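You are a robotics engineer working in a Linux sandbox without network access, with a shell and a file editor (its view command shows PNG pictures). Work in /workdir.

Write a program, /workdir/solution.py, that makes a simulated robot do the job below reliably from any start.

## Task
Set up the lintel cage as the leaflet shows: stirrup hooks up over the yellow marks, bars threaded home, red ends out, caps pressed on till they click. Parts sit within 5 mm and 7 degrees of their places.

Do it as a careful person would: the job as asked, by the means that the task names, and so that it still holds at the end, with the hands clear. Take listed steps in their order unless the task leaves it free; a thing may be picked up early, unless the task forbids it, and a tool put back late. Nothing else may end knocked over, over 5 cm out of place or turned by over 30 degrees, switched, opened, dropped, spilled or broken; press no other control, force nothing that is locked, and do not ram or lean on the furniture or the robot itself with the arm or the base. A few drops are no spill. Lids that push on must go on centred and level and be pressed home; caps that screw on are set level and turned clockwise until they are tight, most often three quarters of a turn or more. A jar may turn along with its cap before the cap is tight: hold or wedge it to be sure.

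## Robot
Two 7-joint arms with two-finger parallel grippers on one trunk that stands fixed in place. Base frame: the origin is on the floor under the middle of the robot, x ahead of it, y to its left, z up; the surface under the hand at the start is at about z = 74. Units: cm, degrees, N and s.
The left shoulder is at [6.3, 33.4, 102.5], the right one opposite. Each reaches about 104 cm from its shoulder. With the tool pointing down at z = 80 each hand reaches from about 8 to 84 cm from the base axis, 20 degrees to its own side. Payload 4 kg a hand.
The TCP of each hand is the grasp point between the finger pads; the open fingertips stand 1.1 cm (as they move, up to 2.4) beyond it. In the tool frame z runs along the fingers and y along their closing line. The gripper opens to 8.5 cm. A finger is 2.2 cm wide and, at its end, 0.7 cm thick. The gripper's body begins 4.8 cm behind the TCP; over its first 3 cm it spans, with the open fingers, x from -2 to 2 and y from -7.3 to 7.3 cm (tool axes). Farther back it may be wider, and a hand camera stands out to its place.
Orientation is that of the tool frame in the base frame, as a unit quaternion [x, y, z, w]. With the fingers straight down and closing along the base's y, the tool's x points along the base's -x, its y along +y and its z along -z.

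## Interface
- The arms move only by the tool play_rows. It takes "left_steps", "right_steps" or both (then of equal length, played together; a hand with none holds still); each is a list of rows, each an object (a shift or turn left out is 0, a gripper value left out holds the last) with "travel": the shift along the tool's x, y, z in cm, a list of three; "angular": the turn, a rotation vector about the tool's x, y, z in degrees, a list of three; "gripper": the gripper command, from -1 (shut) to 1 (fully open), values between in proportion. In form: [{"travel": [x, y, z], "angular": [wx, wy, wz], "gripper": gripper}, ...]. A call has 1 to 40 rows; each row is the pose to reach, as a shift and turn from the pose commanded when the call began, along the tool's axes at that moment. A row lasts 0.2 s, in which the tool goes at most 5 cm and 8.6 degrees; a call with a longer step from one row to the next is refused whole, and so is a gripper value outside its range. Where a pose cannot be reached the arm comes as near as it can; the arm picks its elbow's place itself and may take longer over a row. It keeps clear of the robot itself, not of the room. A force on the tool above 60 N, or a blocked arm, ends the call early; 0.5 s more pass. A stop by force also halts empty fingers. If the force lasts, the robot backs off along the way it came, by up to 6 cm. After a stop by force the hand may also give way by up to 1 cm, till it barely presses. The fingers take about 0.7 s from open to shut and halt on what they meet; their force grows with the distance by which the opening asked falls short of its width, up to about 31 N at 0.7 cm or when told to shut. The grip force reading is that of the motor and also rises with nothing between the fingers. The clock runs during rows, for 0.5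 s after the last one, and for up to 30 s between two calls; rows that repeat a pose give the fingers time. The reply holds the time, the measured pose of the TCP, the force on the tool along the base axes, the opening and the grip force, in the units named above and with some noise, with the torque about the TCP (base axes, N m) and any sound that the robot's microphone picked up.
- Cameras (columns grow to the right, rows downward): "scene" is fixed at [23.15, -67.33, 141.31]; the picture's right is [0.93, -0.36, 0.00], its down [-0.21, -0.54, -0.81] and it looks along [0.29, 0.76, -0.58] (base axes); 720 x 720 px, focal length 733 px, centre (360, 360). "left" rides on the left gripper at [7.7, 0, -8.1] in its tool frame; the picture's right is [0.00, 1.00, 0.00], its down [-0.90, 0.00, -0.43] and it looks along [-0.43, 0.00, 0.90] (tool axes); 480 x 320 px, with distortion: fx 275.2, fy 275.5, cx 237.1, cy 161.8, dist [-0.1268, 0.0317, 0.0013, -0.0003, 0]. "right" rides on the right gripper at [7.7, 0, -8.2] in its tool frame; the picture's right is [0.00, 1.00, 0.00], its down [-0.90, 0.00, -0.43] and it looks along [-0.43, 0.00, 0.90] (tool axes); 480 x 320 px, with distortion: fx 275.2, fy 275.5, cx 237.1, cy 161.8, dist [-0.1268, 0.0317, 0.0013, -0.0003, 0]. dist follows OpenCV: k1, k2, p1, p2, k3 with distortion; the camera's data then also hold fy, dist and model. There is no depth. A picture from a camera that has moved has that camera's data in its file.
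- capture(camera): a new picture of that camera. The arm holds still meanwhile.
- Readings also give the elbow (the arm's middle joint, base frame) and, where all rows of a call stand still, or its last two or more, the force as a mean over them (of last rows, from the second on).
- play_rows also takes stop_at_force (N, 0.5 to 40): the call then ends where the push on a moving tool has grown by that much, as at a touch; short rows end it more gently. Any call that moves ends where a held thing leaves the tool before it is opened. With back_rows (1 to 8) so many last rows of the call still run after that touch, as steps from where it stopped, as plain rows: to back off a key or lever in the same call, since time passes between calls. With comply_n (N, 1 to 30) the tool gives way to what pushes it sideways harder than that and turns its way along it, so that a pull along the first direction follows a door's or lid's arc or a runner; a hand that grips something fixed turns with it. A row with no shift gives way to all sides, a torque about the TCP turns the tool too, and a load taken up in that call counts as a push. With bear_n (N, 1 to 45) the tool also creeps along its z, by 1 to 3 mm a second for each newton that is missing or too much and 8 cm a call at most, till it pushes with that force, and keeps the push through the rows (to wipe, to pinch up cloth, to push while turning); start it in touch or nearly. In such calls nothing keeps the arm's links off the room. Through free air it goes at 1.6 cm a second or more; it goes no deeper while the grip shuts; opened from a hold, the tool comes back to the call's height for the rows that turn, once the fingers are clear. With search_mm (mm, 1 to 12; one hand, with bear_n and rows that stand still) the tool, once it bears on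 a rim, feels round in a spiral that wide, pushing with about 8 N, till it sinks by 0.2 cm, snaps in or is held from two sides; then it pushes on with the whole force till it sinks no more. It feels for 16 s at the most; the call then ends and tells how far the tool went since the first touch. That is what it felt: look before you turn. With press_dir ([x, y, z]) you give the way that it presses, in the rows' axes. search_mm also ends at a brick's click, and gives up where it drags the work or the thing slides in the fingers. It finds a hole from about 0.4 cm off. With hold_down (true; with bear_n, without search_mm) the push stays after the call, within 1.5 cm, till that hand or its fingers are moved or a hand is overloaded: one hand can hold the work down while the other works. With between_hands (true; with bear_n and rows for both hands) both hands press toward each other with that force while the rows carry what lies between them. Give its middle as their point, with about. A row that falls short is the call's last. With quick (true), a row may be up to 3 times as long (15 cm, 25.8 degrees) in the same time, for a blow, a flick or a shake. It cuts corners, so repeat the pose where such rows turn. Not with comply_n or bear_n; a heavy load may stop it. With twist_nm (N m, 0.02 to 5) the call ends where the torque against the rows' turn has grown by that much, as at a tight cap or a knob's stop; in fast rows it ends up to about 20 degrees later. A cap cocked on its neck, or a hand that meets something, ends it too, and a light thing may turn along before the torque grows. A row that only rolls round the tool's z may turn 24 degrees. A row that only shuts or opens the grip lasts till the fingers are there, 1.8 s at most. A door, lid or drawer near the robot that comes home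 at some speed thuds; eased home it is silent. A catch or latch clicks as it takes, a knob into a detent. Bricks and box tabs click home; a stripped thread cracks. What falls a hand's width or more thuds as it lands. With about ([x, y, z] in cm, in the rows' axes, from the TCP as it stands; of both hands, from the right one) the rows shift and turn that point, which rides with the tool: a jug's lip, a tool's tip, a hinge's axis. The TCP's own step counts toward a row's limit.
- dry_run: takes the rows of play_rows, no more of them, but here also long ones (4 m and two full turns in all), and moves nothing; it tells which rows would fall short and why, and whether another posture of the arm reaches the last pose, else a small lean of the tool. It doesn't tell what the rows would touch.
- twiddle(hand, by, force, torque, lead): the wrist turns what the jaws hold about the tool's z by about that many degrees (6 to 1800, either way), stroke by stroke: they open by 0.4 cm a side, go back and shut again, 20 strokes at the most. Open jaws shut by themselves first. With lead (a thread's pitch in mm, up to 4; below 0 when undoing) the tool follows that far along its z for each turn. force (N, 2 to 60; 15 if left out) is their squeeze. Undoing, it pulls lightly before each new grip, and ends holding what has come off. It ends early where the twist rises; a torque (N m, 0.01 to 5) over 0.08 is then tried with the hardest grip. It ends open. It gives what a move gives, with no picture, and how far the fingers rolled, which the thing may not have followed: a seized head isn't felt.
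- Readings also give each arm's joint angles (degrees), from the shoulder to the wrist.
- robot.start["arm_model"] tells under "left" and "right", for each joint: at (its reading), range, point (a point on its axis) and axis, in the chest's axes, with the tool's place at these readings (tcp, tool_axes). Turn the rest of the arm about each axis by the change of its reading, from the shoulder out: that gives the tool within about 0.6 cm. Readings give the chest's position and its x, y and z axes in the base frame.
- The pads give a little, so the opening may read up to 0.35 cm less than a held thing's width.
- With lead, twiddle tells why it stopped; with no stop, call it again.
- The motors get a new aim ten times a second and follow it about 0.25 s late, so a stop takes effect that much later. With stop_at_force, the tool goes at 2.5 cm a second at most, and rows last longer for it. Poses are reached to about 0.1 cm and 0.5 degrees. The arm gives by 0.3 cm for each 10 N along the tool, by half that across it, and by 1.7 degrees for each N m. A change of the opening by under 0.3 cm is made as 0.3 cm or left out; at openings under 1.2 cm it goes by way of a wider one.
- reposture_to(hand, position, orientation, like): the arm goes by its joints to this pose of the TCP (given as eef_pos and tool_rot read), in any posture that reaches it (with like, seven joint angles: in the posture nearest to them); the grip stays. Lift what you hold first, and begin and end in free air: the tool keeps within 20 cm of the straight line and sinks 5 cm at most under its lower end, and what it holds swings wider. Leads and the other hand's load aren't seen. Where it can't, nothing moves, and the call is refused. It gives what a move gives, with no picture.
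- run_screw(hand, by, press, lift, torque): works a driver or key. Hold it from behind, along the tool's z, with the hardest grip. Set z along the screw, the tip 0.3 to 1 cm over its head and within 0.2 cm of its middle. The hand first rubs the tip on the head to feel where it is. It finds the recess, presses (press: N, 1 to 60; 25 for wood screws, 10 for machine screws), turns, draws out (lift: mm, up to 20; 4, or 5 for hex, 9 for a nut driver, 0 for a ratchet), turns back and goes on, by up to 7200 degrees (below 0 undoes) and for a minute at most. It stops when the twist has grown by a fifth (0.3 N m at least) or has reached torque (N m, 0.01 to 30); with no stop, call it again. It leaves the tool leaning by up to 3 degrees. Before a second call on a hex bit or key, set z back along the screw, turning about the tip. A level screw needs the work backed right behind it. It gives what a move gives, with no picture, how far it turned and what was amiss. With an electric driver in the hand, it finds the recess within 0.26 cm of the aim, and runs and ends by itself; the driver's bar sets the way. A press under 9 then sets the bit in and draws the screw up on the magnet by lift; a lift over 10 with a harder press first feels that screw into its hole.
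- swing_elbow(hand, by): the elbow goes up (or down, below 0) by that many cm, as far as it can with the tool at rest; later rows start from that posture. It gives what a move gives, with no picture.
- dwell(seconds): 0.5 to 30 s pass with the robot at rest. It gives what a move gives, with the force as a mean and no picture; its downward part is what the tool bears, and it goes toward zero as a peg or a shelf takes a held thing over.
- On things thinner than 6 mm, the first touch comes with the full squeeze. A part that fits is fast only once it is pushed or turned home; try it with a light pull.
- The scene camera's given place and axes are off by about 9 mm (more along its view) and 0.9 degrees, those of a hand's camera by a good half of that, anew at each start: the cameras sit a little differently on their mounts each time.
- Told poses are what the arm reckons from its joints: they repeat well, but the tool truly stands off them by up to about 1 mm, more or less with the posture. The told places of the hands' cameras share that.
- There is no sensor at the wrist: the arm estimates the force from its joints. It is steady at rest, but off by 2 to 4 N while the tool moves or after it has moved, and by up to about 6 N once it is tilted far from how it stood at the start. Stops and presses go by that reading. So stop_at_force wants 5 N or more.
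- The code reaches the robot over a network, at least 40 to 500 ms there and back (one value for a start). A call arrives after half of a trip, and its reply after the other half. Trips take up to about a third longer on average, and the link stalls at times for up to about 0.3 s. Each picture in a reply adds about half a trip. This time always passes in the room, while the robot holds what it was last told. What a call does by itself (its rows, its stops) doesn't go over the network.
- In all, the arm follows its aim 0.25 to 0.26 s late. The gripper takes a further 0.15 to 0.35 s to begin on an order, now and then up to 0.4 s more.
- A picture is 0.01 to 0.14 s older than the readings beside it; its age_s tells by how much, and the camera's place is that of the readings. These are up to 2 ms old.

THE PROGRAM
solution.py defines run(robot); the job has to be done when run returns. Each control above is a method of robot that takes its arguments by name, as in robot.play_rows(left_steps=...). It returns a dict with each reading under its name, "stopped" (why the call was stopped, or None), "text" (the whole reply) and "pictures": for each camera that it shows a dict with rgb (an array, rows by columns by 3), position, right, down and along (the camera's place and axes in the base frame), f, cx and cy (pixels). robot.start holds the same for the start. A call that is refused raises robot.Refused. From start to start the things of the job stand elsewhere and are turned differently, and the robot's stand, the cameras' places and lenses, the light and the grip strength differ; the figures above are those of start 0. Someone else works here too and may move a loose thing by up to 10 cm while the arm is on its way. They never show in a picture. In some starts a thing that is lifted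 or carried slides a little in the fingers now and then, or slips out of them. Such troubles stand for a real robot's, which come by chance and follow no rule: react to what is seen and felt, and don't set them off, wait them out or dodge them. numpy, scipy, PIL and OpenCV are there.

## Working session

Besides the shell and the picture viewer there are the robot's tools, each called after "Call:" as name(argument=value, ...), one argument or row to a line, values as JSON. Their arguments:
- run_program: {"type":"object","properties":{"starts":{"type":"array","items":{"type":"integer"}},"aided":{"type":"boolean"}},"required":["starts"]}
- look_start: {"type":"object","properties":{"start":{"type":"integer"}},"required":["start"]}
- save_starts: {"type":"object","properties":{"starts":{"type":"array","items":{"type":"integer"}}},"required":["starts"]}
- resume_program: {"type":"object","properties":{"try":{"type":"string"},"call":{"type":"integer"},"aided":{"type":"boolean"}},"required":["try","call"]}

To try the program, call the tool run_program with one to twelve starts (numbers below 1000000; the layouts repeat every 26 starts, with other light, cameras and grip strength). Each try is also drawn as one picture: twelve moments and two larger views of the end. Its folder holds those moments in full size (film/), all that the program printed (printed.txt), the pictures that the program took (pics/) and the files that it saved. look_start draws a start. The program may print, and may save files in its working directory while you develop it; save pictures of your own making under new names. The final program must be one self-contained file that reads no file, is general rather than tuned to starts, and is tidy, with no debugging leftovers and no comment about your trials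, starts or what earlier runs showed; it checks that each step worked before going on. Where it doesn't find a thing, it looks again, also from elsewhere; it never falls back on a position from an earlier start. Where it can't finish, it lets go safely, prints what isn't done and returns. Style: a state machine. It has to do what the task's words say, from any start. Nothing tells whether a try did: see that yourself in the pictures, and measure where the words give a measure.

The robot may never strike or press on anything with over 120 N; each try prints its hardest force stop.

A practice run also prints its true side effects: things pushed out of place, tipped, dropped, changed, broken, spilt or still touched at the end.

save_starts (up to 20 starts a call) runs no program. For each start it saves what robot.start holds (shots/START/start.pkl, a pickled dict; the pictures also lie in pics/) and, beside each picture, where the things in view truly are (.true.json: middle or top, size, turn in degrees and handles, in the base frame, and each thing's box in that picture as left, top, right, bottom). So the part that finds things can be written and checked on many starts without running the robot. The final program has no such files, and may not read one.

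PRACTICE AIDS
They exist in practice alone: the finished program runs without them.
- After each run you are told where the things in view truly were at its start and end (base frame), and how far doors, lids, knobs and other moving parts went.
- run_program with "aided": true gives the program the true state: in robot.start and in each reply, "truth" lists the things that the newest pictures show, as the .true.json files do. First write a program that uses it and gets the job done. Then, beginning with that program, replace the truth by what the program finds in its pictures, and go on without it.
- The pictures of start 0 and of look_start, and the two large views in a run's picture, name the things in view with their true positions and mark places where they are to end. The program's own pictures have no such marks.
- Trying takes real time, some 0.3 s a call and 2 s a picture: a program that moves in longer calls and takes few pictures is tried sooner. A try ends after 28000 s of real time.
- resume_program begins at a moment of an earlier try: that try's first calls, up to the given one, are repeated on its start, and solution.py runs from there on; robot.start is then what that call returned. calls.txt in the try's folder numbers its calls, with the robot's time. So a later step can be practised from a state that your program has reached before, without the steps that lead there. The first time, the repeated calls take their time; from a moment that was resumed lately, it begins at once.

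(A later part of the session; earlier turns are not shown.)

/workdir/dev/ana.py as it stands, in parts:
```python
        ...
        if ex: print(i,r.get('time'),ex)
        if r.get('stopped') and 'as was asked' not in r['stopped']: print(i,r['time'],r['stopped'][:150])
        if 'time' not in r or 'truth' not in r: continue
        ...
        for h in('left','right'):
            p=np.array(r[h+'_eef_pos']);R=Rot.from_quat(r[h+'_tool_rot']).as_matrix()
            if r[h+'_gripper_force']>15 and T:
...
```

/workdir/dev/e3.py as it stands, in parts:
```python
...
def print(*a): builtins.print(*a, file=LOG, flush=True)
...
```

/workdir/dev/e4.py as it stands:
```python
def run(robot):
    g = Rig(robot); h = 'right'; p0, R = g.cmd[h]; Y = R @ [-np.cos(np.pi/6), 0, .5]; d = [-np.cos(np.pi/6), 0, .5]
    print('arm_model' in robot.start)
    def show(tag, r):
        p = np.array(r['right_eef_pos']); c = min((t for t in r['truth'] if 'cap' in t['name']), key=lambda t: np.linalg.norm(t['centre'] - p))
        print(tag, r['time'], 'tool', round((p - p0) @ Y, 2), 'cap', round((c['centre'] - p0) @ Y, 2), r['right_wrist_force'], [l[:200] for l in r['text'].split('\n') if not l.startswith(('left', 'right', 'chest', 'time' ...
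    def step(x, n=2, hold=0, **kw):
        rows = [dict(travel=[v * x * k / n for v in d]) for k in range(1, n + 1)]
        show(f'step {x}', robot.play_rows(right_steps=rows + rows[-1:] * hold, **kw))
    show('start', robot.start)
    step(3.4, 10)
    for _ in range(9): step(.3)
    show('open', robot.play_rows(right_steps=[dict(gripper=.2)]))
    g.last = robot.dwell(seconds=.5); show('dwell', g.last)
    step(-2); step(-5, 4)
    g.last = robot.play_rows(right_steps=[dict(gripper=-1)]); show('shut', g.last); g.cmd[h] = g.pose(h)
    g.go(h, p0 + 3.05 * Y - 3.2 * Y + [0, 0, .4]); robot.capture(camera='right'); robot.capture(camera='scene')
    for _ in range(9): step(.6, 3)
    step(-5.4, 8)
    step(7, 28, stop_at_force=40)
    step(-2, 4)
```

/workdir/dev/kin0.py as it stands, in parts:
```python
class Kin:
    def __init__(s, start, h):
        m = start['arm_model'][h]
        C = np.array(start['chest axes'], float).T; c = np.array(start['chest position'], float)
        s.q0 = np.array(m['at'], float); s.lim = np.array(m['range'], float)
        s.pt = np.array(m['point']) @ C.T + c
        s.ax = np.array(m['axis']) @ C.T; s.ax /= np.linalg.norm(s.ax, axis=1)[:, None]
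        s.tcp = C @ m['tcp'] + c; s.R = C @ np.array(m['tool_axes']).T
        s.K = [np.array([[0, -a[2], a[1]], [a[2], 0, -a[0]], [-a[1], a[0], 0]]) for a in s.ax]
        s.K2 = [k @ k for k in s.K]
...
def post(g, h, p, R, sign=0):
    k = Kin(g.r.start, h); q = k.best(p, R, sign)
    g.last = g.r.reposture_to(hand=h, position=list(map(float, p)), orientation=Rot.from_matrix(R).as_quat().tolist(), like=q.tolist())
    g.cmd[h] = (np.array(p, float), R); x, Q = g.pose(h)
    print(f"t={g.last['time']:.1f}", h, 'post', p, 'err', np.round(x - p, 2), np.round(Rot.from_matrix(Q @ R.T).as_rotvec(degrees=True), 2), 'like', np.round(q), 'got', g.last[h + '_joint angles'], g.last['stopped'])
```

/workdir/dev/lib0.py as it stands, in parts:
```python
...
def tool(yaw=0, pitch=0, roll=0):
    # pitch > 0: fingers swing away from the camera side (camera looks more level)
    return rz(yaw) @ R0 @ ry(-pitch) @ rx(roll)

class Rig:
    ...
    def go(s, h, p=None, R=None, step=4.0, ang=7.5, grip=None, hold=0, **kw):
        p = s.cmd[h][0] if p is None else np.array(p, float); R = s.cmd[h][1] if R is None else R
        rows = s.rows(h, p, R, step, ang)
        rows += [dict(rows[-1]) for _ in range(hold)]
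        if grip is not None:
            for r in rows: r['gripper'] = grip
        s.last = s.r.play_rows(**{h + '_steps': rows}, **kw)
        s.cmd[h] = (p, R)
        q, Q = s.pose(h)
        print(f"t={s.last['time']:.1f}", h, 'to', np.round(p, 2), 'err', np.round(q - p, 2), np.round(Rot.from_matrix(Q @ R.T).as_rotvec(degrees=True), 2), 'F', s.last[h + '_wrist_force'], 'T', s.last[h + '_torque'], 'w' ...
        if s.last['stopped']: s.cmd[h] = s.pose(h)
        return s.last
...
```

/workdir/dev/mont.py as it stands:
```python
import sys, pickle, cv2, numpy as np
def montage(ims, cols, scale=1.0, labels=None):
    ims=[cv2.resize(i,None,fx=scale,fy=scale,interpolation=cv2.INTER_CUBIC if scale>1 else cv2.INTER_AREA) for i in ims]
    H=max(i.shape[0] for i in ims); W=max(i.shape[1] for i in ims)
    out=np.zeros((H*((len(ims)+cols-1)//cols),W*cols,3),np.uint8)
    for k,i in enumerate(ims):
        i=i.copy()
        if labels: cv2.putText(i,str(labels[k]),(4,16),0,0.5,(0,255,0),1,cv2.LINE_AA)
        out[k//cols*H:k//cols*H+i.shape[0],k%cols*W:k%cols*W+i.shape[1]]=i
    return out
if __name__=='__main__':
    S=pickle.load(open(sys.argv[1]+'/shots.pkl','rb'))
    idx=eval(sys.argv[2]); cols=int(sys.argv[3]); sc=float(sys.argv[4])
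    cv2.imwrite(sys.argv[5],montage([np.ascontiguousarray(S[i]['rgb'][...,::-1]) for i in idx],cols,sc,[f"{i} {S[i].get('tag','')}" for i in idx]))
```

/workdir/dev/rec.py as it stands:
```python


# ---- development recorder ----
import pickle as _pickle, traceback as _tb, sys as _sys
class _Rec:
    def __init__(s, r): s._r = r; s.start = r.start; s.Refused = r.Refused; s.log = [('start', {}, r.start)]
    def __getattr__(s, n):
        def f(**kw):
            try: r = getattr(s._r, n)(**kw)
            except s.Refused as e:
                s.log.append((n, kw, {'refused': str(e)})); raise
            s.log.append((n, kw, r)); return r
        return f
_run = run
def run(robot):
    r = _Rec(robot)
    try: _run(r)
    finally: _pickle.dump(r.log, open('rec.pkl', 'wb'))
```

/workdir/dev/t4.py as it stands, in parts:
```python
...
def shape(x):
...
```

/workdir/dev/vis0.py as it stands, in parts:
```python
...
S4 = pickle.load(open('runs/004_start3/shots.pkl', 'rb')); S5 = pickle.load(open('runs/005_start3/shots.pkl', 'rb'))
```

Call:
resume_program(
  try="008_start6",
  call=95,
  aided=true,
)

```text
start 6: the program ran to its end; ended at 269 s after 30 calls; force stops 0; side effects: none; picture: runs/010_start6/film.png
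truly, at the start (base frame, cm): lintel stirrup middle [41.9, 32.9, 80.3], turned -88.0 degrees; lintel stirrup middle [42.0, 27.9, 80.3], turned -88.0 degrees; lintel stirrup middle [42.2, 22.9, 80.3], turned -88.0 degrees; lintel stirrup middle [42.4, 17.9, 80.3], turned -88.0 degrees; lintel stirrup middle [42.5, 12.9, 80.3], turned -88.0 degrees; red-ended bar middle [39.6, -16.1, 76.1], turned -178.0 degrees; red-ended bar middle [43.4, -16.0, 76.1], turned 2.0 degrees; red-ended bar middle [47.4, -15.8, 76.1], turned 2.0 degrees; red-ended bar middle [51.6, -15.7, 76.1], turned -178.0 degrees; mushroom cap middle [69.2, -8.1, 76.4], turned 178.0 degrees; mushroom cap middle [69.5, -15.9, 76.4], turned 178.0 degrees; mushroom cap middle [69.7, -23.7, 76.4], turned 178.0 degrees; mushroom cap middle [70.0, -31.5, 76.4], turned 178.0 degrees
truly, at the end (base frame, cm): lintel stirrup middle [59.5, 31.5, 83.0], turned -88.0 degrees; lintel stirrup middle [59.5, 26.0, 83.0], turned 92.0 degrees; lintel stirrup middle [59.9, 20.5, 83.0], turned -88.0 degrees; lintel stirrup middle [59.9, 15.0, 83.0], turned 92.0 degrees; lintel stirrup middle [60.2, 9.5, 83.0], turned -88.0 degrees; red-ended bar middle [39.6, -16.1, 76.1], turned -178.0 degrees; red-ended bar middle [43.4, -16.0, 76.1], turned 2.0 degrees; red-ended bar middle [56.8, 17.8, 78.8], turned 2.0 degrees; red-ended bar middle [63.0, 18.0, 78.8], turned -178.0 degrees; mushroom cap middle [63.6, -0.9, 78.8], turned 179.0 degrees; mushroom cap middle [69.5, -15.9, 76.4], turned 178.0 degrees; mushroom cap middle [69.7, -23.7, 76.4], turned 178.0 degrees; mushroom cap middle [70.0, -31.5, 76.4], turned 178.0 degrees; leaflet middle [88.6, -0.9, 87.3], turned -99.0 degrees
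True
start 225.4 tool 0.0 cap 1.76 [-0.5, -2.1, 0.9] []
step 3.4 228.1 tool 3.08 cap 4.86 [-1.2, -6.5, 0.6] []
step 0.3 229.2 tool 3.09 cap 4.86 [-1.8, -9.6, 0.8] []
step 0.3 230.2 tool 3.1 cap 4.86 [-2.6, -12.0, 1.8] []
step 0.3 231.3 tool 3.13 cap 4.86 [-4.2, -16.0, 2.8] []
step 0.3 232.4 tool 3.22 cap 4.96 [-4.9, -18.0, 4.1] ['heard: snap']
step 0.3 233.4 tool 3.22 cap 4.96 [-6.9, -21.5, 5.0] []
step 0.3 234.5 tool 3.23 cap 4.96 [-8.1, -25.8, 6.3] []
step 0.3 235.6 tool 3.23 cap 4.96 [-8.4, -28.9, 6.8] []
step 0.3 236.7 tool 3.25 cap 4.96 [-11.2, -33.1, 8.3] []
step 0.3 237.7 tool 3.26 cap 4.96 [-11.4, -36.0, 9.0] []
open 239.9 tool 3.26 cap 4.96 [-0.2, -0.4, 0.0] []
dwell 241.1 tool 3.26 cap 4.96 [-0.2, -0.4, -0.1] []
step -2 242.1 tool 4.22 cap 4.96 [-1.2, -0.1, -0.9] []
step -5 243.6 tool -0.87 cap 4.96 [0.4, -0.3, 0.0] []
shut 245.1 tool -0.85 cap 4.96 [-0.1, -0.5, 0.8] []
t=245.9 right to [63.81 -6.01 80.4 ] err [ 0.09 -0.03  0.08] [0. 0. 0.] F [-0.8, -0.7, -0.3] T [-0.04, 0.01, -0.22] w 0.0 28.5 q [10.2, 55.4, -1.8, 72.0, -35.8, 53.4, -77.1] None
step 0.6 247.7 tool 0.46 cap 4.96 [-0.3, -1.5, 0.0] []
step 0.6 249.0 tool 0.9 cap 4.96 [0.1, -1.6, 0.5] []
step 0.6 250.5 tool 0.95 cap 4.96 [-2.0, -9.7, 2.1] []
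step 0.6 251.8 tool 1.0 cap 4.96 [-4.3, -15.9, 4.7] []
step 0.6 253.1 tool 1.01 cap 4.96 [-6.6, -23.1, 7.1] []
step 0.6 254.3 tool 1.03 cap 4.96 [-9.2, -30.3, 8.6] []
step 0.6 255.6 tool 1.05 cap 4.96 [-10.9, -35.9, 10.8] []
step 0.6 256.9 tool 1.07 cap 4.96 [-12.4, -36.9, 14.3] []
step 0.6 258.6 tool 1.03 cap 4.96 [-2.1, -2.7, -0.4] ['stops so far: 1', 'stopped in row 3 (right hand): the arm was blocked; the commanded pose is now the measured one']
step -5.4 260.9 tool -4.28 cap -10.24 [0.2, -0.7, -0.1] ['stops so far: 1']
step 7 267.2 tool 1.13 cap 4.96 [-6.4, -21.7, 7.0] ['stops so far: 1']
step -2 268.6 tool 0.74 cap 4.96 [0.3, -0.8, -0.4] ['stops so far: 1']
```

```bash
cd /workdir
python3 - <<'EOF'
import sys; sys.path.insert(0,'dev')
exec(open('dev/vis0.py').read())
from mont import montage
ims=[S4[1]['rgb'],S5[9]['rgb'],S5[17]['rgb']]+[pickle.load(open(f'shots/{i}/start.pkl','rb'))['pictures']['left']['rgb'] for i in (0,10,7,5,20)]
o=[]
for im in ims:
    l=np.log(cv2.GaussianBlur(im.astype(np.float32),(0,0),1)+8);q=l[...,0]-1.5*l[...,1]+.5*l[...,2];q-=np.median(q)
    o+=[im[...,::-1],cv2.cvtColor(np.clip(100+q*1000,0,255).astype(np.uint8),cv2.COLOR_GRAY2BGR)]
cv2.imwrite('v/a1.png',montage(o,4))
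EOF
```

```text
(no output)
```

View /workdir/v/a1.png

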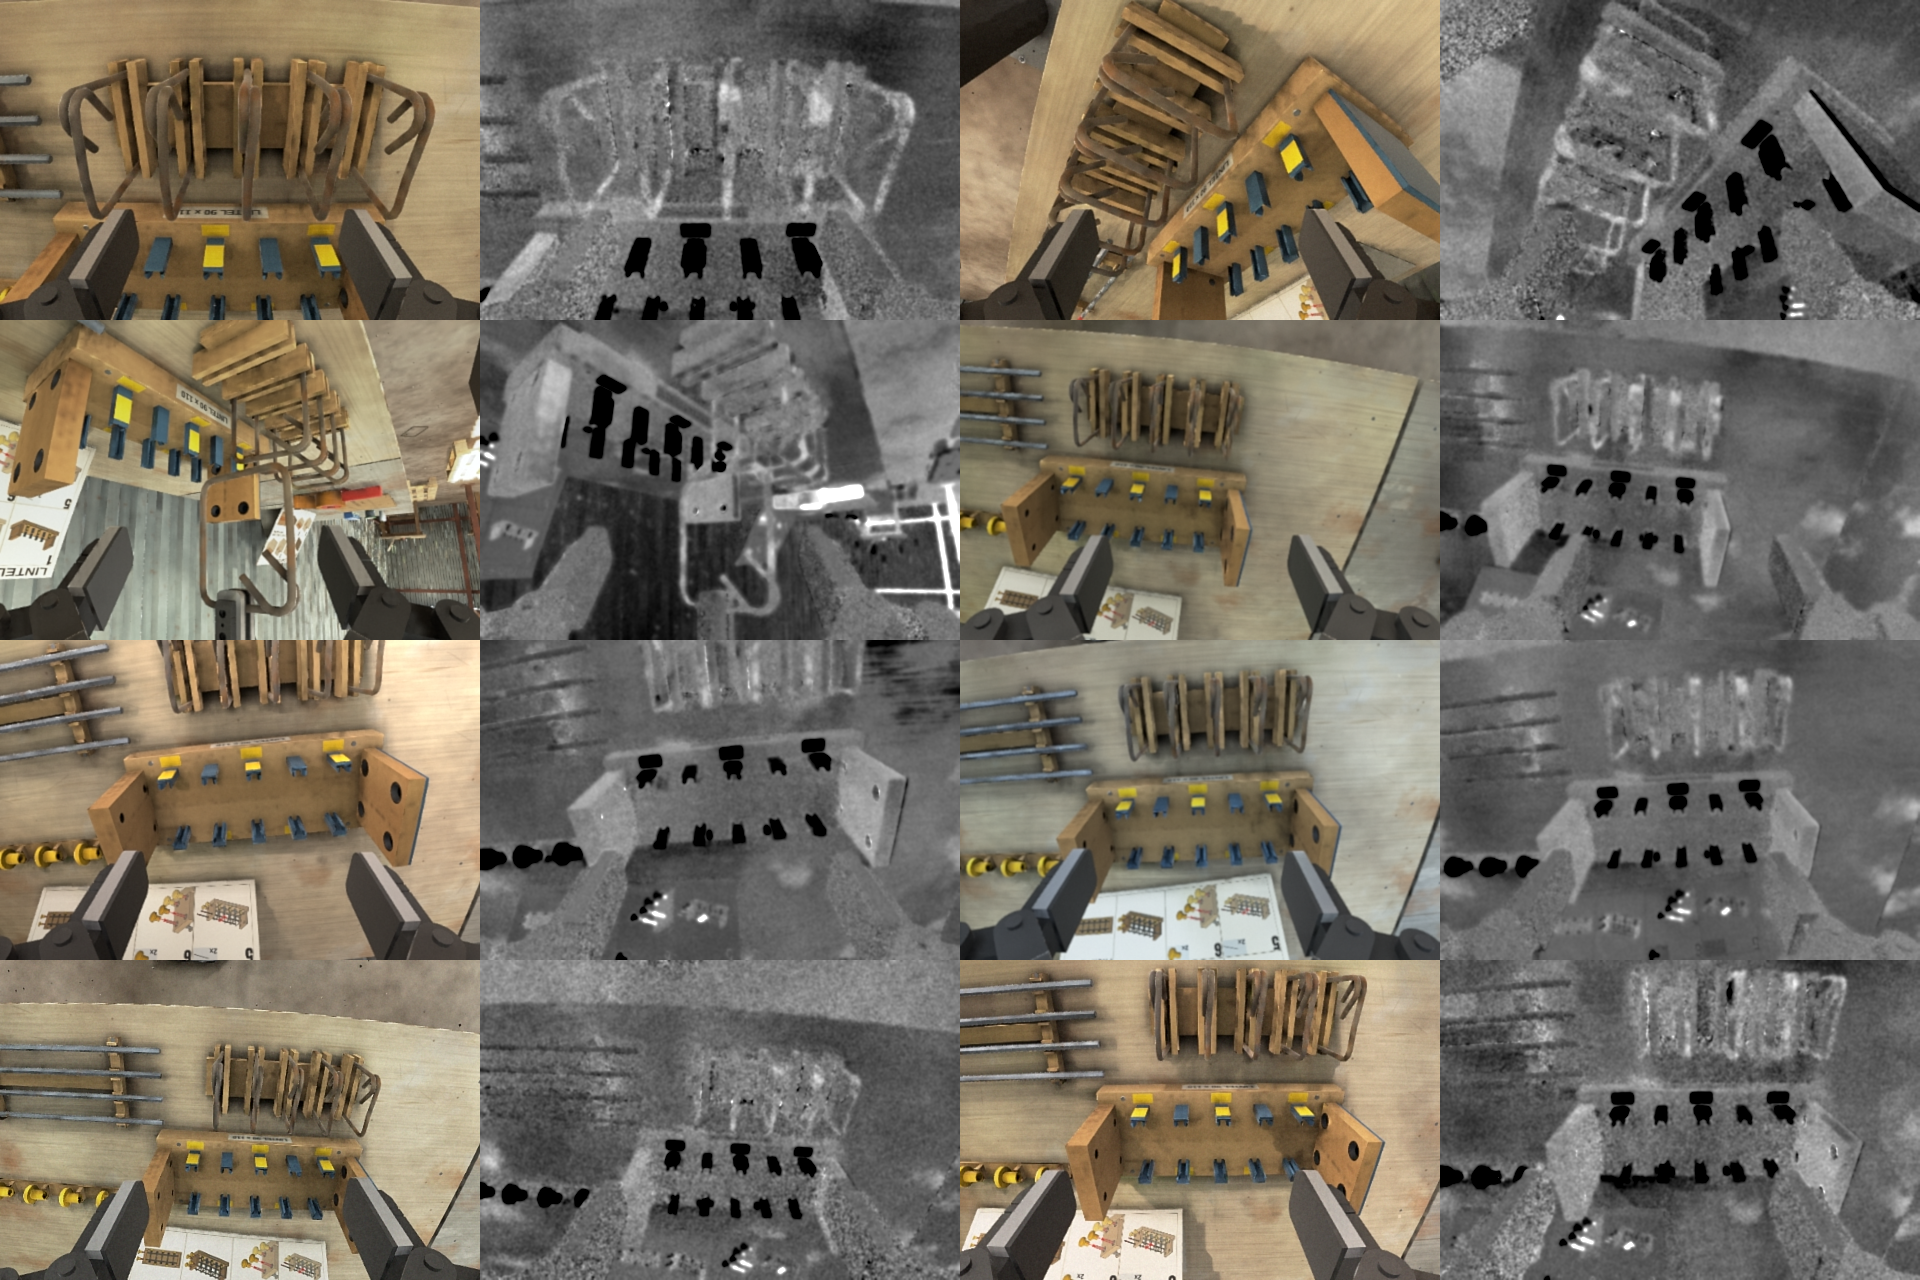

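```bash
cd /workdir; mkdir -p src; cat > src/00_head.py <<'EOF'
"""Sets up a lintel cage in its jig: five stirrups, four bars and four caps.

The left hand sets the stirrups; the right hand threads the bars and presses the caps on.
Whichever hand is free watches the other one with its camera. Things are found by fitting
their outlines to several pictures at once, after both hand cameras have been calibrated on
the jig. The class Job at the end is the state machine.

Units are cm, degrees and N. A pose is a 4 x 4 matrix in the robot's base frame.
"""
import itertools
from functools import cached_property

import cv2
import numpy as np
from scipy.spatial import cKDTree
from scipy.spatial.transform import Rotation

# The jig, in its own frame: the origin lies in the middle of its bed, x runs across it,
# y along it from the entry plate to the end plate, and z up.
BENCH_Z = 74.0
BED_HEIGHT = 3.5
SLOT_Y = (-11.0, -5.5, 0.0, 5.5, 11.0)
POST_HEIGHT = 5.0
HOLE_X = (3.125, -3.125)
HOLE_Z = (1.3, 9.57)
ENTRY_Y = -17.39
PLATE_Y = 15.0
HOME_Y = 16.9
JIG_BOXES = (
    [((-7.0, -17.8, -BED_HEIGHT), (7.0, 17.8, 0.0)),
     ((-5.3, ENTRY_Y, 0.0), (5.3, -PLATE_Y, 12.0)),
     ((-5.3, PLATE_Y, 0.0), (5.3, 17.3, 12.0))]
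    + [((x - 0.75, y - 0.8, 0.0), (x + 0.75, y + 0.8, POST_HEIGHT))
       for x in (-4.45, 4.45) for y in SLOT_Y])

FULL_OPENING = 8.5
CAMERA_IN_TOOL = np.array([7.6, 0.0, -8.1])
X, Y, Z = np.eye(3)


class Setback(Exception):
    """A step did not work out; the job looks at the bench again and goes on from there."""


# ----------------------------------------------------------------------------- geometry

def unit(vectors):
    vectors = np.asarray(vectors)
    return vectors / (np.linalg.norm(vectors, axis=-1, keepdims=True) + 1e-9)


def turn(rotation_vector):
    return Rotation.from_rotvec(rotation_vector, degrees=True).as_matrix()


def turn_vector(rotation):
    return Rotation.from_matrix(rotation).as_rotvec(degrees=True)


def make_pose(position=(0.0, 0.0, 0.0), rotation=np.eye(3)):
    """One pose, or a stack of them."""
    position, rotation = np.asarray(position), np.asarray(rotation)
    pose = np.zeros(np.broadcast_shapes(position.shape[:-1], rotation.shape[:-2]) + (4, 4))
    pose[..., :3, :3], pose[..., :3, 3], pose[..., 3, 3] = rotation, position, 1.0
    return pose


def place(pose):
    return pose[..., :3, 3]


def axes(pose):
    return pose[..., :3, :3]


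def inverse(pose):
    return make_pose(-axes(pose).T @ place(pose), axes(pose).T)


def rotate(pose, vectors):
    return np.asarray(vectors, float) @ np.swapaxes(axes(pose), -1, -2)


def transform(pose, points):
    return rotate(pose, points) + (place(pose) if pose.ndim == 2 else place(pose)[:, None])


def shifted(pose, shift):
    return make_pose(place(pose) + shift, axes(pose))


def nudged(pose, change):
    """The pose shifted along its own axes by change[:3] and turned about them by change[3:]."""
    change = np.asarray(change, float)
    return pose @ make_pose(change[..., :3], turn(change[..., 3:]))


def gap(first, second):
    """The distance and the angle between two poses."""
    return (np.linalg.norm(place(first) - place(second)),
            np.linalg.norm(turn_vector(axes(first).T @ axes(second))))


def tool_axes(yaw, lean=0.0):
    """Fingers down with the camera looking along yaw; a lean swings the fingers that way too."""
    return turn(yaw * Z) @ turn((180.0 - lean) * Y)


def between(start, end, step, angle_step=7.5):
    """Evenly spaced poses after start, up to and including end."""
    distance, angle = gap(start, end)
    count = int(max(1, np.ceil(distance / step), np.ceil(angle / angle_step)))
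    share = np.arange(1, count + 1)[:, None] / count
    change = inverse(start) @ end
    return list(nudged(start, share * np.r_[place(change), turn_vector(axes(change))]))


def boxes_at(pose, boxes):
    """Boxes given by two corners in the frame of a pose, as (frame, lows, highs)."""
    corners = np.array(boxes, float)
    return pose, corners.min(axis=1), corners.max(axis=1)


def fingertip(opening):
    """How far the fingertips stand beyond the TCP."""
    return np.sqrt(5.7 ** 2 - (opening / 2 - 0.55) ** 2) - 3.3


def finger_boxes(opening):
    tip, half = fingertip(opening), opening / 2
    return [((-wide, side * (half + inner), tip - back), (wide, side * (half + outer), tip - front))
            for side in (-1, 1)
            for wide, inner, outer, front, back in ((1.1, 0.0, 0.75, 0.0, 2.0),
                                                    (1.1, 0.0, 1.4, 2.0, 3.8),
                                                    (1.5, 0.1, 2.7, 3.7, 5.8),
                                                    (1.9, 0.8, 4.2, 4.8, 7.5))]


def hand_boxes(opening):
    """The fingers, the gripper's body, the wrist and the cameras, in the tool's frame."""
    return finger_boxes(opening) + [((-2.0, -7.3, -9.0), (2.0, 7.3, -4.8)),
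                                    ((-4.6, -4.6, -36.0), (4.6, 4.6, -8.0)),
                                    ((4.0, -2.4, -13.0), (10.5, 2.4, -6.8)),
                                    ((4.0, -4.7, -19.5), (9.0, 4.7, -13.5)),
                                    ((-7.0, -2.2, -14.5), (-4.0, 2.2, -9.5))]


EOF
cat > src/10_arm.py <<'EOF'
# --------------------------------------------------------------------------------- arms

class Kinematics:
    """One arm's joints, for choosing postures that stay clear of their limits."""

    SWIVEL = 2
    SWIVELS = (0, -20, 20, -40, 40, -60, 60, -75, 75)
    HAND_LENGTH = 31.0

    def __init__(self, start, side):
        model = start["arm_model"][side]
        chest = make_pose(start["chest position"], np.array(start["chest axes"]).T)
        self.zero = np.array(model["at"], float)
        self.limits = np.array(model["range"], float)
        self.points = transform(chest, model["point"])
        self.axes = unit(rotate(chest, model["axis"]))
        self.tool = chest @ make_pose(model["tcp"], np.array(model["tool_axes"]).T)
        self.skews = np.cross(np.eye(3), self.axes[:, None])
        self.shoulder = self.points[1]
        self.span = np.linalg.norm(self.points[[3, 5]] - self.points[[1, 3]], axis=1).sum()

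    def forward(self, joints):
        """The tool's pose, and each joint's point and axis."""
        angles = np.radians(joints - self.zero)[:, None, None]
        turns = (np.eye(3) + np.sin(angles) * self.skews
                 + (1 - np.cos(angles)) * self.skews @ self.skews)
        rotation, shift = np.eye(3), np.zeros(3)
        points, directions = np.empty((7, 3)), np.empty((7, 3))
        for k in range(7):
            points[k], directions[k] = rotation @ self.points[k] + shift, rotation @ self.axes[k]
            rotation = rotation @ turns[k]
            shift = points[k] - rotation @ self.points[k]
        return make_pose(shift, rotation) @ self.tool, points, directions

    def solve(self, goal, joints):
        """The joints next to the given ones that reach the goal with the same swivel, or None."""
        joints = np.array(joints, float)
        for _ in range(25):
            pose, points, directions = self.forward(joints)
            error = np.r_[place(goal) - place(pose),
                          30 * np.radians(turn_vector(axes(goal) @ axes(pose).T))]
            if np.abs(error).max() < 0.05:
                return joints
            jacobian = np.c_[np.cross(directions, place(pose) - points), 30 * directions].T
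            jacobian[:, self.SWIVEL] = 0.0
            step = np.degrees(jacobian.T @ np.linalg.solve(jacobian @ jacobian.T + np.eye(6), error))
            joints += step * min(1.0, 25 / np.abs(step).max())
        return None

    def strain(self, joints):
        """How awkward a posture is; infinite if it cannot be taken."""
        if joints is None:
            return np.inf
        margins = np.minimum(joints - self.limits[:, 0], self.limits[:, 1] - joints)
        margins = np.r_[margins, abs(joints[5]) + 5]
        if margins.min() < 10:
            return np.inf
        return (joints[self.SWIVEL] / 60) ** 2 + (np.maximum(0, 35 - margins) ** 2).sum() / 150

    def posture(self, goal):
        """The easiest elbow-up posture for a pose, or None."""
        wrist = place(goal) - self.HAND_LENGTH * goal[:3, 2] - self.shoulder
        if np.linalg.norm(wrist) > self.span:
            return None
        bearing = np.degrees(np.arctan2(wrist[1], wrist[0])) * self.axes[0, 2]
        best = None
        for swivel in self.SWIVELS:
            if (swivel / 60) ** 2 >= self.strain(best):
                break
            seed = np.array([bearing + swivel / 2, 35, swivel, 80, 0, 65, 0], float)
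            pose, _, directions = self.forward(seed)
            seed[6] = turn_vector(axes(goal) @ axes(pose).T) @ directions[6]
            joints = self.solve(goal, seed)
            if joints is not None:
                best = min(best, (joints + 180) % 360 - 180, key=self.strain)
        return best

    def track(self, joints, poses):
        """The posture after following the poses, or None if that runs into a limit."""
        for pose in poses:
            joints = self.solve(pose, joints)
            if joints is None or min((joints - self.limits[:, 0]).min(),
                                     (self.limits[:, 1] - joints).min()) < 6:
                return None
        return joints


class Link:
    """The robot and its newest readings."""

    def __init__(self, robot):
        self.robot = robot
        self.readings = robot.start

    def call(self, control, **arguments):
        try:
            reply = getattr(self.robot, control)(**arguments)
        except self.robot.Refused as refusal:
            raise Setback(f"the robot refused {control}: {refusal}") from None
        if "time" in reply:
            self.readings = reply
        return reply

    def heard(self, *sounds):
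        return any(sound in str(self.readings.get("heard", "")) for sound in sounds)


class Arm:
    """Moves one hand through poses, and keeps track of the pose that is commanded."""

    def __init__(self, link, side):
        self.link, self.side = link, side
        self.kinematics = Kinematics(link.robot.start, side)
        self.aim = self.pose
        self.mount = np.zeros(6)

    def reading(self, name):
        return np.array(self.link.readings[f"{self.side}_{name}"], float)

    @property
    def pose(self):
        rotation = Rotation.from_quat(self.reading("tool_rot")).as_matrix()
        return make_pose(self.reading("eef_pos"), rotation)

    @property
    def joints(self):
        return self.reading("joint angles")

    @property
    def opening(self):
        return float(self.reading("width"))

    @property
    def force(self):
        return self.reading("wrist_force")

    def play(self, rows, **options):
        return self.link.call("play_rows", **{f"{self.side}_steps": rows}, **options)

    def next_rows(self, poses):
        """As many of the poses as fit into one call, as rows."""
        rows, previous = [], np.zeros(3)
        for pose in poses[:40]:
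            change = inverse(self.aim) @ pose
            angular = turn_vector(axes(change))
            if rows and np.linalg.norm(angular - previous) > 8.5:
                break
            rows.append({"travel": place(change).tolist(), "angular": angular.tolist()})
            previous = angular
        return rows

    def follow(self, waypoints, step=3.5, guard=None):
        """Goes straight from one waypoint to the next. False if a push of guard N ended that."""
        poses = []
        for start, end in zip([self.aim] + waypoints, waypoints):
            poses += between(start, end, step)
        options = {} if guard is None else {"stop_at_force": guard}
        while poses:
            rows = self.next_rows(poses)
            heading = unit(place(poses[len(rows) - 1]) - place(self.aim))
            stopped = self.play(rows, **options)["stopped"]
            if stopped:
                if "row's line" in stopped:
                    progress = (place(self.pose) - place(self.aim)) @ heading
                    self.aim = shifted(self.aim, progress * heading)
                else:
                    self.aim = self.pose
                if guard is not None and "as was asked" in stopped:
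                    return False
                raise Setback(stopped.split(";")[0])
            self.aim, poses = poses[len(rows) - 1], poses[len(rows):]
        return True

    def move(self, waypoints, step=3.5):
        """Follows waypoints through free air and makes sure that the hand has arrived."""
        goal = waypoints[-1]
        for allowed in (0.15, 0.25, 0.4):
            self.follow(waypoints, step)
            distance, angle = gap(self.pose, goal)
            if distance < allowed and angle < 4 * allowed:
                return
            self.link.call("dwell", seconds=0.5)
            self.aim, waypoints, step = self.pose, [goal], 1.0
            if distance > 3:
                break
        raise Setback(f"the {self.side} hand fell short by {distance:.1f} cm")

    def reposture(self, goal, joints):
        stopped = self.link.call(
            "reposture_to", hand=self.side, position=place(goal).tolist(),
            orientation=Rotation.from_matrix(axes(goal)).as_quat().tolist(),
            like=joints.tolist())["stopped"]
        self.aim = self.pose if stopped else goal
        if stopped:
            raise Setback(stopped.split(";")[0])

    def open_to(self, opening):
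        self.play([{"gripper": float(np.clip(2 * opening / FULL_OPENING - 1, -1, 1))}])

    def look(self):
        return View(self.link.call("capture", camera=self.side)["pictures"][self.side], self)


EOF
cat > src/20_view.py <<'EOF'
# ----------------------------------------------------------------------------- pictures

# Mixes of red, green and blue in which a thing is brighter than the wood around it.
YELLOW, DARK, STEEL, RED = range(4)
MIXES = np.array([[-1.0, 2.0, -1.0], [-1.0, 0.0, 0.0], [0.0, -1.25, 1.0], [1.0, -1.0, 0.0]], np.float32)


class View:
    """A picture from a hand's camera, with the hand's state at that moment."""

    def __init__(self, picture, arm):
        self.arm = arm
        self.rgb = np.asarray(picture["rgb"], np.float32)
        self.size = np.array(self.rgb.shape[1::-1])
        told = np.array([picture["right"], picture["down"], picture["along"]], float).T
        self.told = make_pose(picture["position"], Rotation.from_matrix(told).as_matrix())
        self.focal = np.array([picture["f"], picture.get("fy", picture["f"])], float)
        self.centre = np.array([picture["cx"], picture["cy"]], float)
        self.distortion = np.array(picture.get("dist", np.zeros(5)), float)
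        self.fingers = boxes_at(arm.pose, finger_boxes(arm.opening))

    @property
    def pose(self):
        """Where the camera is, going by the calibration of its mount."""
        return nudged(self.told, self.arm.mount)

    @cached_property
    def layers(self):
        smooth = cv2.GaussianBlur(self.rgb, (0, 0), 0.7)
        return [np.ascontiguousarray(smooth @ mix) for mix in MIXES]

    @cached_property
    def yellowness(self):
        return self.layers[YELLOW] / (cv2.GaussianBlur(self.rgb[..., 1], (0, 0), 0.7) + 40)

    def project(self, points, pose=None):
        """The pixels of points, and which of them lie in the picture."""
        pose = self.pose if pose is None else pose
        local = (points - place(pose)) @ axes(pose)
        depth = np.maximum(local[..., 2], 0.5)
        x, y = local[..., 0] / depth, local[..., 1] / depth
        k1, k2, p1, p2, k3 = self.distortion
        r2 = np.minimum(x * x + y * y, 2.5)
        gain = 1 + r2 * (k1 + r2 * (k2 + r2 * k3)) + 2 * p1 * y + 2 * p2 * x
        u = self.focal[0] * (x * gain + p2 * r2) + self.centre[0]
        v = self.focal[1] * (y * gain + p1 * r2) + self.centre[1]
        inside = ((depth > 2) & (r2 < 2.5) & (u > 3) & (v > 3)
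                  & (u < self.size[0] - 4) & (v < self.size[1] - 4))
        return np.stack([u, v], axis=-1), inside

    def rays(self, pixels):
        matrix = np.array([[self.focal[0], 0, self.centre[0]], [0, self.focal[1], self.centre[1]], Z])
        flat = cv2.undistortPoints(np.array(pixels, float).reshape(-1, 1, 2), matrix, self.distortion)
        return unit(rotate(self.pose, np.c_[flat[:, 0], np.ones(len(flat))]))

    def hidden(self, points, solids=(), slack=0.25):
        """Which points lie behind the hand's own fingers or one of the solids."""
        result = np.zeros(len(points), bool)
        eye = place(self.pose)
        for frame, lows, highs in (self.fingers, *solids):
            start = (eye - place(frame)) @ axes(frame)
            sight = ((points - eye) @ axes(frame)).T.astype(np.float32) + np.float32(1e-6)
            length = np.linalg.norm(sight, axis=0)
            for low, high in zip(np.float32(lows - 0.05 - start), np.float32(highs + 0.05 - start)):
                first, second = low[:, None] / sight, high[:, None] / sight
                enter = np.minimum(first, second).max(axis=0)
                leave = np.maximum(first, second).min(axis=0)
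                result |= (enter < leave) & (enter > 0) & ((1 - enter) * length > slack)
        return result

    def sees(self, points, solids=()):
        return self.project(points)[1] & ~self.hidden(points, solids)

    def normals(self, outline):
        """The pixels of an outline and its outward normals in the picture."""
        pixels = self.project(outline.points)[0]
        along = unit(self.project(outline.points + 0.02 * outline.tangents)[0] - pixels)
        outward = self.project(outline.points + 0.02 * outline.outward)[0] - pixels
        normals = along[..., ::-1] * (1, -1)
        return pixels, normals * np.sign((normals * outward).sum(axis=-1, keepdims=True))

    def contrast(self, pixels, normals, layers):
        """How much brighter the inside of each edge is than its outside; pixels is (edges, ..., 2)."""
        result = np.zeros(pixels.shape[:-1], np.float32)
        for layer in np.unique(layers):
            mine = layers == layer
            result[mine] = (sample(self.layers[layer], pixels[mine] - 1.2 * normals[mine])
                            - sample(self.layers[layer], pixels[mine] + 1.2 * normals[mine]))
        return result

    def nearest_edges(self, pixels, normals, layers, reach):
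        """For each point of an outline, the edge within reach along its normal, and its contrast."""
        offsets = np.arange(-reach - 1, reach + 1.01, 0.5)
        profile = self.contrast(pixels[:, None] + offsets[:, None] * normals[:, None],
                                normals[:, None], layers)
        before, middle, after = profile[:, :-2], profile[:, 1:-1], profile[:, 2:]
        peaks = middle * ((middle >= before) & (middle >= after))
        best = (peaks * np.exp(-0.5 * (offsets[1:-1] / reach) ** 2)).argmax(axis=1)
        rows = np.arange(len(best))
        before, middle, after = before[rows, best], peaks[rows, best], after[rows, best]
        fraction = 0.25 * (after - before) / np.maximum(2 * middle - before - after, 1e-3)
        offset = offsets[best + 1] + np.clip(fraction, -0.25, 0.25)
        return pixels + offset[:, None] * normals, middle


def sample(image, pixels):
    """An image's values at pixels of any shape (..., 2)."""
    flat = np.asarray(pixels, np.float32).reshape(-1, 2)
    padded = np.zeros((len(flat) // 1024 + 1, 1024, 2), np.float32)
    padded.reshape(-1, 2)[:len(flat)] = flat
    values = cv2.remap(image, padded, None, cv2.INTER_LINEAR, borderMode=cv2.BORDER_REPLICATE)
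    return values.ravel()[:len(flat)].reshape(np.shape(pixels)[:-1])


class Outline:
    """Points on the edges of a thing, with the layer in which each edge shows."""

    def __init__(self, points, tangents, outward, layers):
        self.points, self.tangents, self.outward, self.layers = points, tangents, outward, layers

    def at(self, pose):
        return Outline(transform(pose, self.points), rotate(pose, self.tangents),
                       rotate(pose, self.outward), self.layers)

    def only(self, chosen):
        return Outline(self.points[chosen], self.tangents[chosen], self.outward[chosen],
                       self.layers[chosen])


def adjust(misfit, values, spread, tolerance):
    """A few robust Gauss-Newton steps on a misfit in pixels; the values are drawn to zero by spread."""
    prior = np.diag((0.5 / np.asarray(spread, float)) ** 2)
    errors = misfit(values)
    jacobian = np.array([(misfit(values + 1e-3 * e) - errors) / 1e-3 for e in np.eye(len(values))]).T
    step = np.zeros(len(values))
    for _ in range(4):
        weighted = jacobian.T / (1 + ((errors + jacobian @ step) / tolerance) ** 2)
        step = -np.linalg.solve(weighted @ jacobian + prior, weighted @ errors + prior @ values)
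    return values + step


EOF
cat > src/30_jig.py <<'EOF'
# ------------------------------------------------------------------------------ the jig

def mark_patches(side, y):
    """A slot's yellow marks on one side, on the bed and on the post: (middle, half, half, normal)."""
    return [(np.array([6.21 * side, y, 0.0]), 0.69 * X, 1.38 * Y, Z),
            (np.array([5.26 * side, y, 2.61]), 1.37 * Z, 0.9 * Y, side * X)]


def jig_outline():
    """The rims of the holes and of every place for a mark, with their faces' normals and middles."""
    rows = []
    for side, y in itertools.product((-1, 1), SLOT_Y):
        for middle, first, second, face in mark_patches(side, y):
            for out, along in ((first, second), (-first, second), (second, first), (-second, first)):
                rows += [(middle + out + share * along, unit(along), unit(out), YELLOW, face, middle)
                         for share in (-0.6, -0.2, 0.2, 0.6)]
    for y, radius, face in ((PLATE_Y, 1.18, -Y), (-PLATE_Y, 0.57, Y), (ENTRY_Y, 1.08, -Y)):
        for x, z, angle in itertools.product(HOLE_X, HOLE_Z, np.arange(0, 360, 22.5)):
            out, middle = turn(angle * Y) @ X, np.array([x, y, z])
            rows.append((middle + radius * out, np.cross(out, Y), out, DARK, face, middle))
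    *outline, faces, middles = (np.array(column) for column in zip(*rows))
    return Outline(*outline), faces, middles


def spot_jig(view):
    """The jig's rough pose from its two rows of blue posts, and how clearly they show (0 to 1)."""
    cell = 0.4
    xs, ys = np.arange(25, 100, cell), np.arange(-60, 85, cell)
    level = BENCH_Z + BED_HEIGHT
    grid = np.stack(np.broadcast_arrays(xs[:, None], ys, level + POST_HEIGHT - 0.6), axis=-1)
    logs = np.log(cv2.GaussianBlur(view.rgb, (0, 0), 1.5) + 10)
    seen = view.sees(grid.reshape(-1, 3)).reshape(grid.shape[:2])
    blue = np.where(seen, sample(logs[..., 2] - logs[..., 0], view.project(grid)[0]), np.nan)

    def at(image, offset):
        return np.roll(image, tuple(-np.round(offset[:2] / cell).astype(int)), axis=(0, 1))

    best = (0.0, None)
    for yaw in np.arange(-40, 41, 2.0):
        rotation = turn(yaw * Z)
        beside = np.maximum(at(blue, 2.75 * rotation[:, 1]), at(blue, -2.75 * rotation[:, 1]))
        post = np.nan_to_num(np.clip((blue - beside - 0.15) / 0.6, 0, 1))
        post = cv2.GaussianBlur(cv2.dilate(post, np.ones((3, 3))), (0, 0), 1.0)
        score = np.mean([at(post, rotation @ (x, y, 0)) for x in (-4.45, 4.45) for y in SLOT_Y], axis=0)
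        row, column = np.unravel_index(score.argmax(), score.shape)
        if score[row, column] > best[0]:
            best = (score[row, column], make_pose((xs[row], ys[column], level), rotation))
    return best


def calibrate(jig, views):
    """Fits the jig's pose and the cameras' mounts to the views. Gives the pose and each view's match."""
    outline, faces, middles = jig_outline()
    arms = list(dict.fromkeys(view.arm for view in views))
    spread = np.r_[3, 3, 0.3, 0.02, 0.02, 10, np.tile([0.5] * 3 + [0.6] * 3, len(arms))]
    values = np.concatenate([np.zeros(6)] + [arm.mount for arm in arms])
    shifts = np.mgrid[-21:22:1.5, -21:22:1.5].reshape(2, -1).T

    def match(view, pose, reach, slide):
        edges = outline.at(pose)
        facing = (unit(place(view.pose) - edges.points) * rotate(pose, faces)).sum(axis=1) > 0.3
        index = np.flatnonzero(facing & view.sees(edges.points, [boxes_at(pose, JIG_BOXES)]))
        pixels, normals = view.normals(edges.only(index))
        layers, shift = edges.layers[index], np.zeros(2)
        if slide:
            contrast = view.contrast(pixels[:, None] + shifts, 2 * normals[:, None], layers)
            shift = shifts[np.clip(contrast, -20, 60).sum(axis=0).argmax()]
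        inner = view.project(transform(pose, (outline.points[index] + middles[index]) / 2))[0]
        there = (layers == DARK) | (sample(view.yellowness, inner + shift) > 0.25)
        found, contrast = view.nearest_edges(pixels + shift, normals, layers, reach)
        good = there & (contrast > 12)
        close = good & (np.linalg.norm(found - pixels, axis=1) < 1.2)
        return view, index[good], found[good], normals[good], close.sum() / max(there.sum(), 20)

    def misfit(values):
        points, errors = transform(nudged(jig, values[:6]), outline.points), []
        for view, index, found, normals, _ in matches:
            camera = nudged(view.told, values[6:].reshape(-1, 6)[arms.index(view.arm)])
            errors.append(((view.project(points[index], camera)[0] - found) * normals).sum(axis=1))
        return np.concatenate(errors)

    for stage, reach in enumerate((6, 5, 5, 3, 2, 2, 1.5)):
        matches = [match(view, nudged(jig, values[:6]), reach, stage < 2) for view in views]
        values = adjust(misfit, values, spread, max(0.4, reach / 3))
        for arm, mount in zip(arms, values[6:].reshape(-1, 6)):
            arm.mount = mount
    return nudged(jig, values[:6]), [share for *_, share in matches]


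def marked_sides(jig, views):
    """For each slot the side of the jig (-1 or 1 along its x) that bears the yellow mark."""
    solids, sides = [boxes_at(jig, JIG_BOXES)], []
    for y in SLOT_Y:
        yellowness = []
        for side in (-1, 1):
            points = transform(jig, [middle + 0.1 * face + share * along for share in (-0.6, 0, 0.6)
                                     for middle, _, along, face in mark_patches(side, y)])
            values = [sample(view.yellowness, view.project(points)[0])[view.sees(points, solids)]
                      for view in views]
            yellowness.append(np.median(np.concatenate(values + [[0.0]])))
        if abs(yellowness[1] - yellowness[0]) < 0.1:
            raise Setback("a yellow mark does not show")
        sides.append(1 if yellowness[1] > yellowness[0] else -1)
    return sides


EOF
cat > dev/off.py <<'EOF'
# offline helpers: loads src/*.py into this namespace
import glob, pickle, json, time, sys, os
sys.path.insert(0,'/workdir/dev')
from mont import montage
for _f in sorted(glob.glob('/workdir/src/*.py')): exec(compile(open(_f).read(),_f,'exec'))
np.set_printoptions(suppress=True, precision=2, linewidth=190)
REF = np.array([[40.0,30.7],[40,25.7],[40,20.7],[40,15.7],[39.9,10.7],[35.9,-18.1],[39.8,-18.1],[43.8,-18.2],[47.9,-18.2],[65.9,-11.2],[65.9,-19],[65.8,-26.8],[65.8,-34.6]])
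def layout(n):
    th={}
    for c in ['scene','left','right']:
        for t in json.load(open(f'/workdir/shots/{n%26}/pics/000_{c}.true.json'))['things']: th[(t['name'],tuple(t['centre']))]=t
    return [t for nm in ['lintel stirrup','red-ended bar','mushroom cap'] for k,t in th.items() if k[0]==nm]
def true_jig(n):
    P=np.array([t['centre'][:2] for t in layout(n)]); a=REF-REF.mean(0); b=P-P.mean(0)
    th=np.degrees(np.arctan2((a[:,0]*b[:,1]-a[:,1]*b[:,0]).sum(),(a*b).sum()))
    return make_pose(np.r_[P.mean(0)+turn(th*Z)[:2,:2]@([57.48,17.72]-REF.mean(0)),77.5],turn((th-.17)*Z))
def diff(a,b):
    d=inverse(a)@b; return np.r_[place(d),turn_vector(axes(d))]
class FakeRobot:
    Refused=RuntimeError
    def __init__(s,start): s.start=start
def load(d):
    """views of a recorded run, each with .i (call index) and .truth"""
    L=pickle.load(open(d+'/rec.pkl','rb')); link=Link(FakeRobot(L[0][2])); arms={h:Arm(link,h) for h in('left','right')}; V=[]
    for i,(n,kw,r) in enumerate(L):
        if 'time' in r: link.readings=r
        if n=='capture' and kw['camera']!='scene':
            v=View(r['pictures'][kw['camera']],arms[kw['camera']]); v.i=i; v.truth=r.get('truth') or link.readings.get('truth'); v.readings=link.readings; V.append(v)
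    return L,arms,V
def bgr(v,sc=1): return cv2.resize(np.ascontiguousarray(v.rgb[...,::-1].astype(np.uint8)),None,fx=sc,fy=sc,interpolation=cv2.INTER_CUBIC)
def dots(im,v,P,sc=1,col=(0,255,0),r=1):
    uv,ok=v.project(P)
    for u in uv[ok]: cv2.circle(im,tuple(np.round((u+.5)*sc-.5).astype(int)),r,col,-1)
    return im
EOF
cat > dev/t5.py <<'EOF'
exec(open('dev/off.py').read())
for n in range(26):
    d=pickle.load(open(f'shots/{n}/start.pkl','rb')); link=Link(FakeRobot(d)); t=time.time()
    v=View(d['pictures']['left'],Arm(link,'left')); s,j=spot_jig(v); s2,_=spot_jig(View(d['pictures']['right'],Arm(link,'right')))
    j2,m=calibrate(j,[v])
    print(n,round(s,2),round(s2,2),diff(true_jig(n),j)[[0,1,5]],diff(true_jig(n),j2)[[0,1,5]],np.array(m),round(time.time()-t,2))
EOF
python3 dev/t5.py
```

```text
0 0.65 0.64 [-0.17  0.68  0.42] [0.99 0.25 0.28] [0.99] 0.22
1 0.81 0.3 [-1.48  0.05  0.03] [-0.32  0.18 -0.1 ] [1.] 0.21
2 0.74 0.58 [-1.4   0.06  0.55] [-0.34  0.34 -0.33] [0.99] 0.2
3 0.97 0.6 [-0.88 -0.12  0.17] [-0.37  0.15 -0.29] [1.] 0.2
4 0.71 0.71 [-0.51 -0.39  1.8 ] [ 0.68 -0.16  0.71] [0.95] 0.2
5 0.74 0.54 [-0.9   0.17  2.21] [0.09 0.8  0.72] [1.] 0.2
6 0.87 0.53 [-0.81 -0.09  0.12] [0.46 0.04 0.16] [0.83] 0.2
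7 0.87 0.58 [-0.34 -0.46  0.25] [ 0.36 -0.47 -0.33] [0.94] 0.2
8 0.76 0.51 [-0.4   0.17  0.4 ] [0.6  0.12 0.17] [0.99] 0.21
9 0.81 0.36 [-0.89  0.12  0.02] [-0.36  0.14 -0.25] [1.] 0.18
10 0.94 0.28 [-0.48  0.23 -0.3 ] [-0.21  0.33 -0.27] [0.94] 0.21
11 0.73 0.4 [-0.04 -0.19 -2.45] [ 0.73 -0.07  0.25] [1.] 0.2
12 0.71 0.45 [-0.96  0.56  0.03] [0.19 0.19 0.25] [1.] 0.2
13 0.69 0.28 [-1.42  0.54 -1.69] [ 0.17  0.6  -0.03] [1.] 0.2
14 0.87 0.37 [-0.04 -0.23  0.4 ] [ 0.77 -0.18 -0.17] [0.99] 0.21
15 0.87 0.34 [-0.15  0.62 -1.34] [0.33 0.09 0.16] [1.] 0.21
16 0.86 0.48 [-0.99  0.8   0.68] [-1.07  0.82  0.18] [1.] 0.2
17 0.79 0.37 [-0.36  0.87 -0.74] [-0.11  0.85  0.34] [0.93] 0.2
18 0.7 0.09 [-0.38 -0.68  1.94] [ 0.95 -0.55 -0.25] [1.] 0.19
19 0.74 0.41 [-0.88  0.07 -0.8 ] [ 0.93  0.3  -0.02] [1.] 0.19
20 0.87 0.68 [-1.37 -0.91  1.42] [-0.8  -0.62 -0.35] [0.96] 0.2
21 0.8 0.28 [-1.03 -0.19 -0.51] [-0.21 -0.12  0.16] [0.98] 0.19
22 0.74 0.55 [-1.45 -0.08  0.91] [-0.57 -0.03 -0.08] [0.87] 0.2
23 0.92 0.42 [0.13 0.9  0.58] [0.06 0.84 0.21] [0.94] 0.2
24 0.8 0.44 [-0.21  0.15 -0.22] [ 0.42  0.17 -0.43] [1.] 0.2
25 0.84 0.38 [-0.67 -0.09 -0.76] [ 0.15 -0.23  0.06] [0.95] 0.2
```

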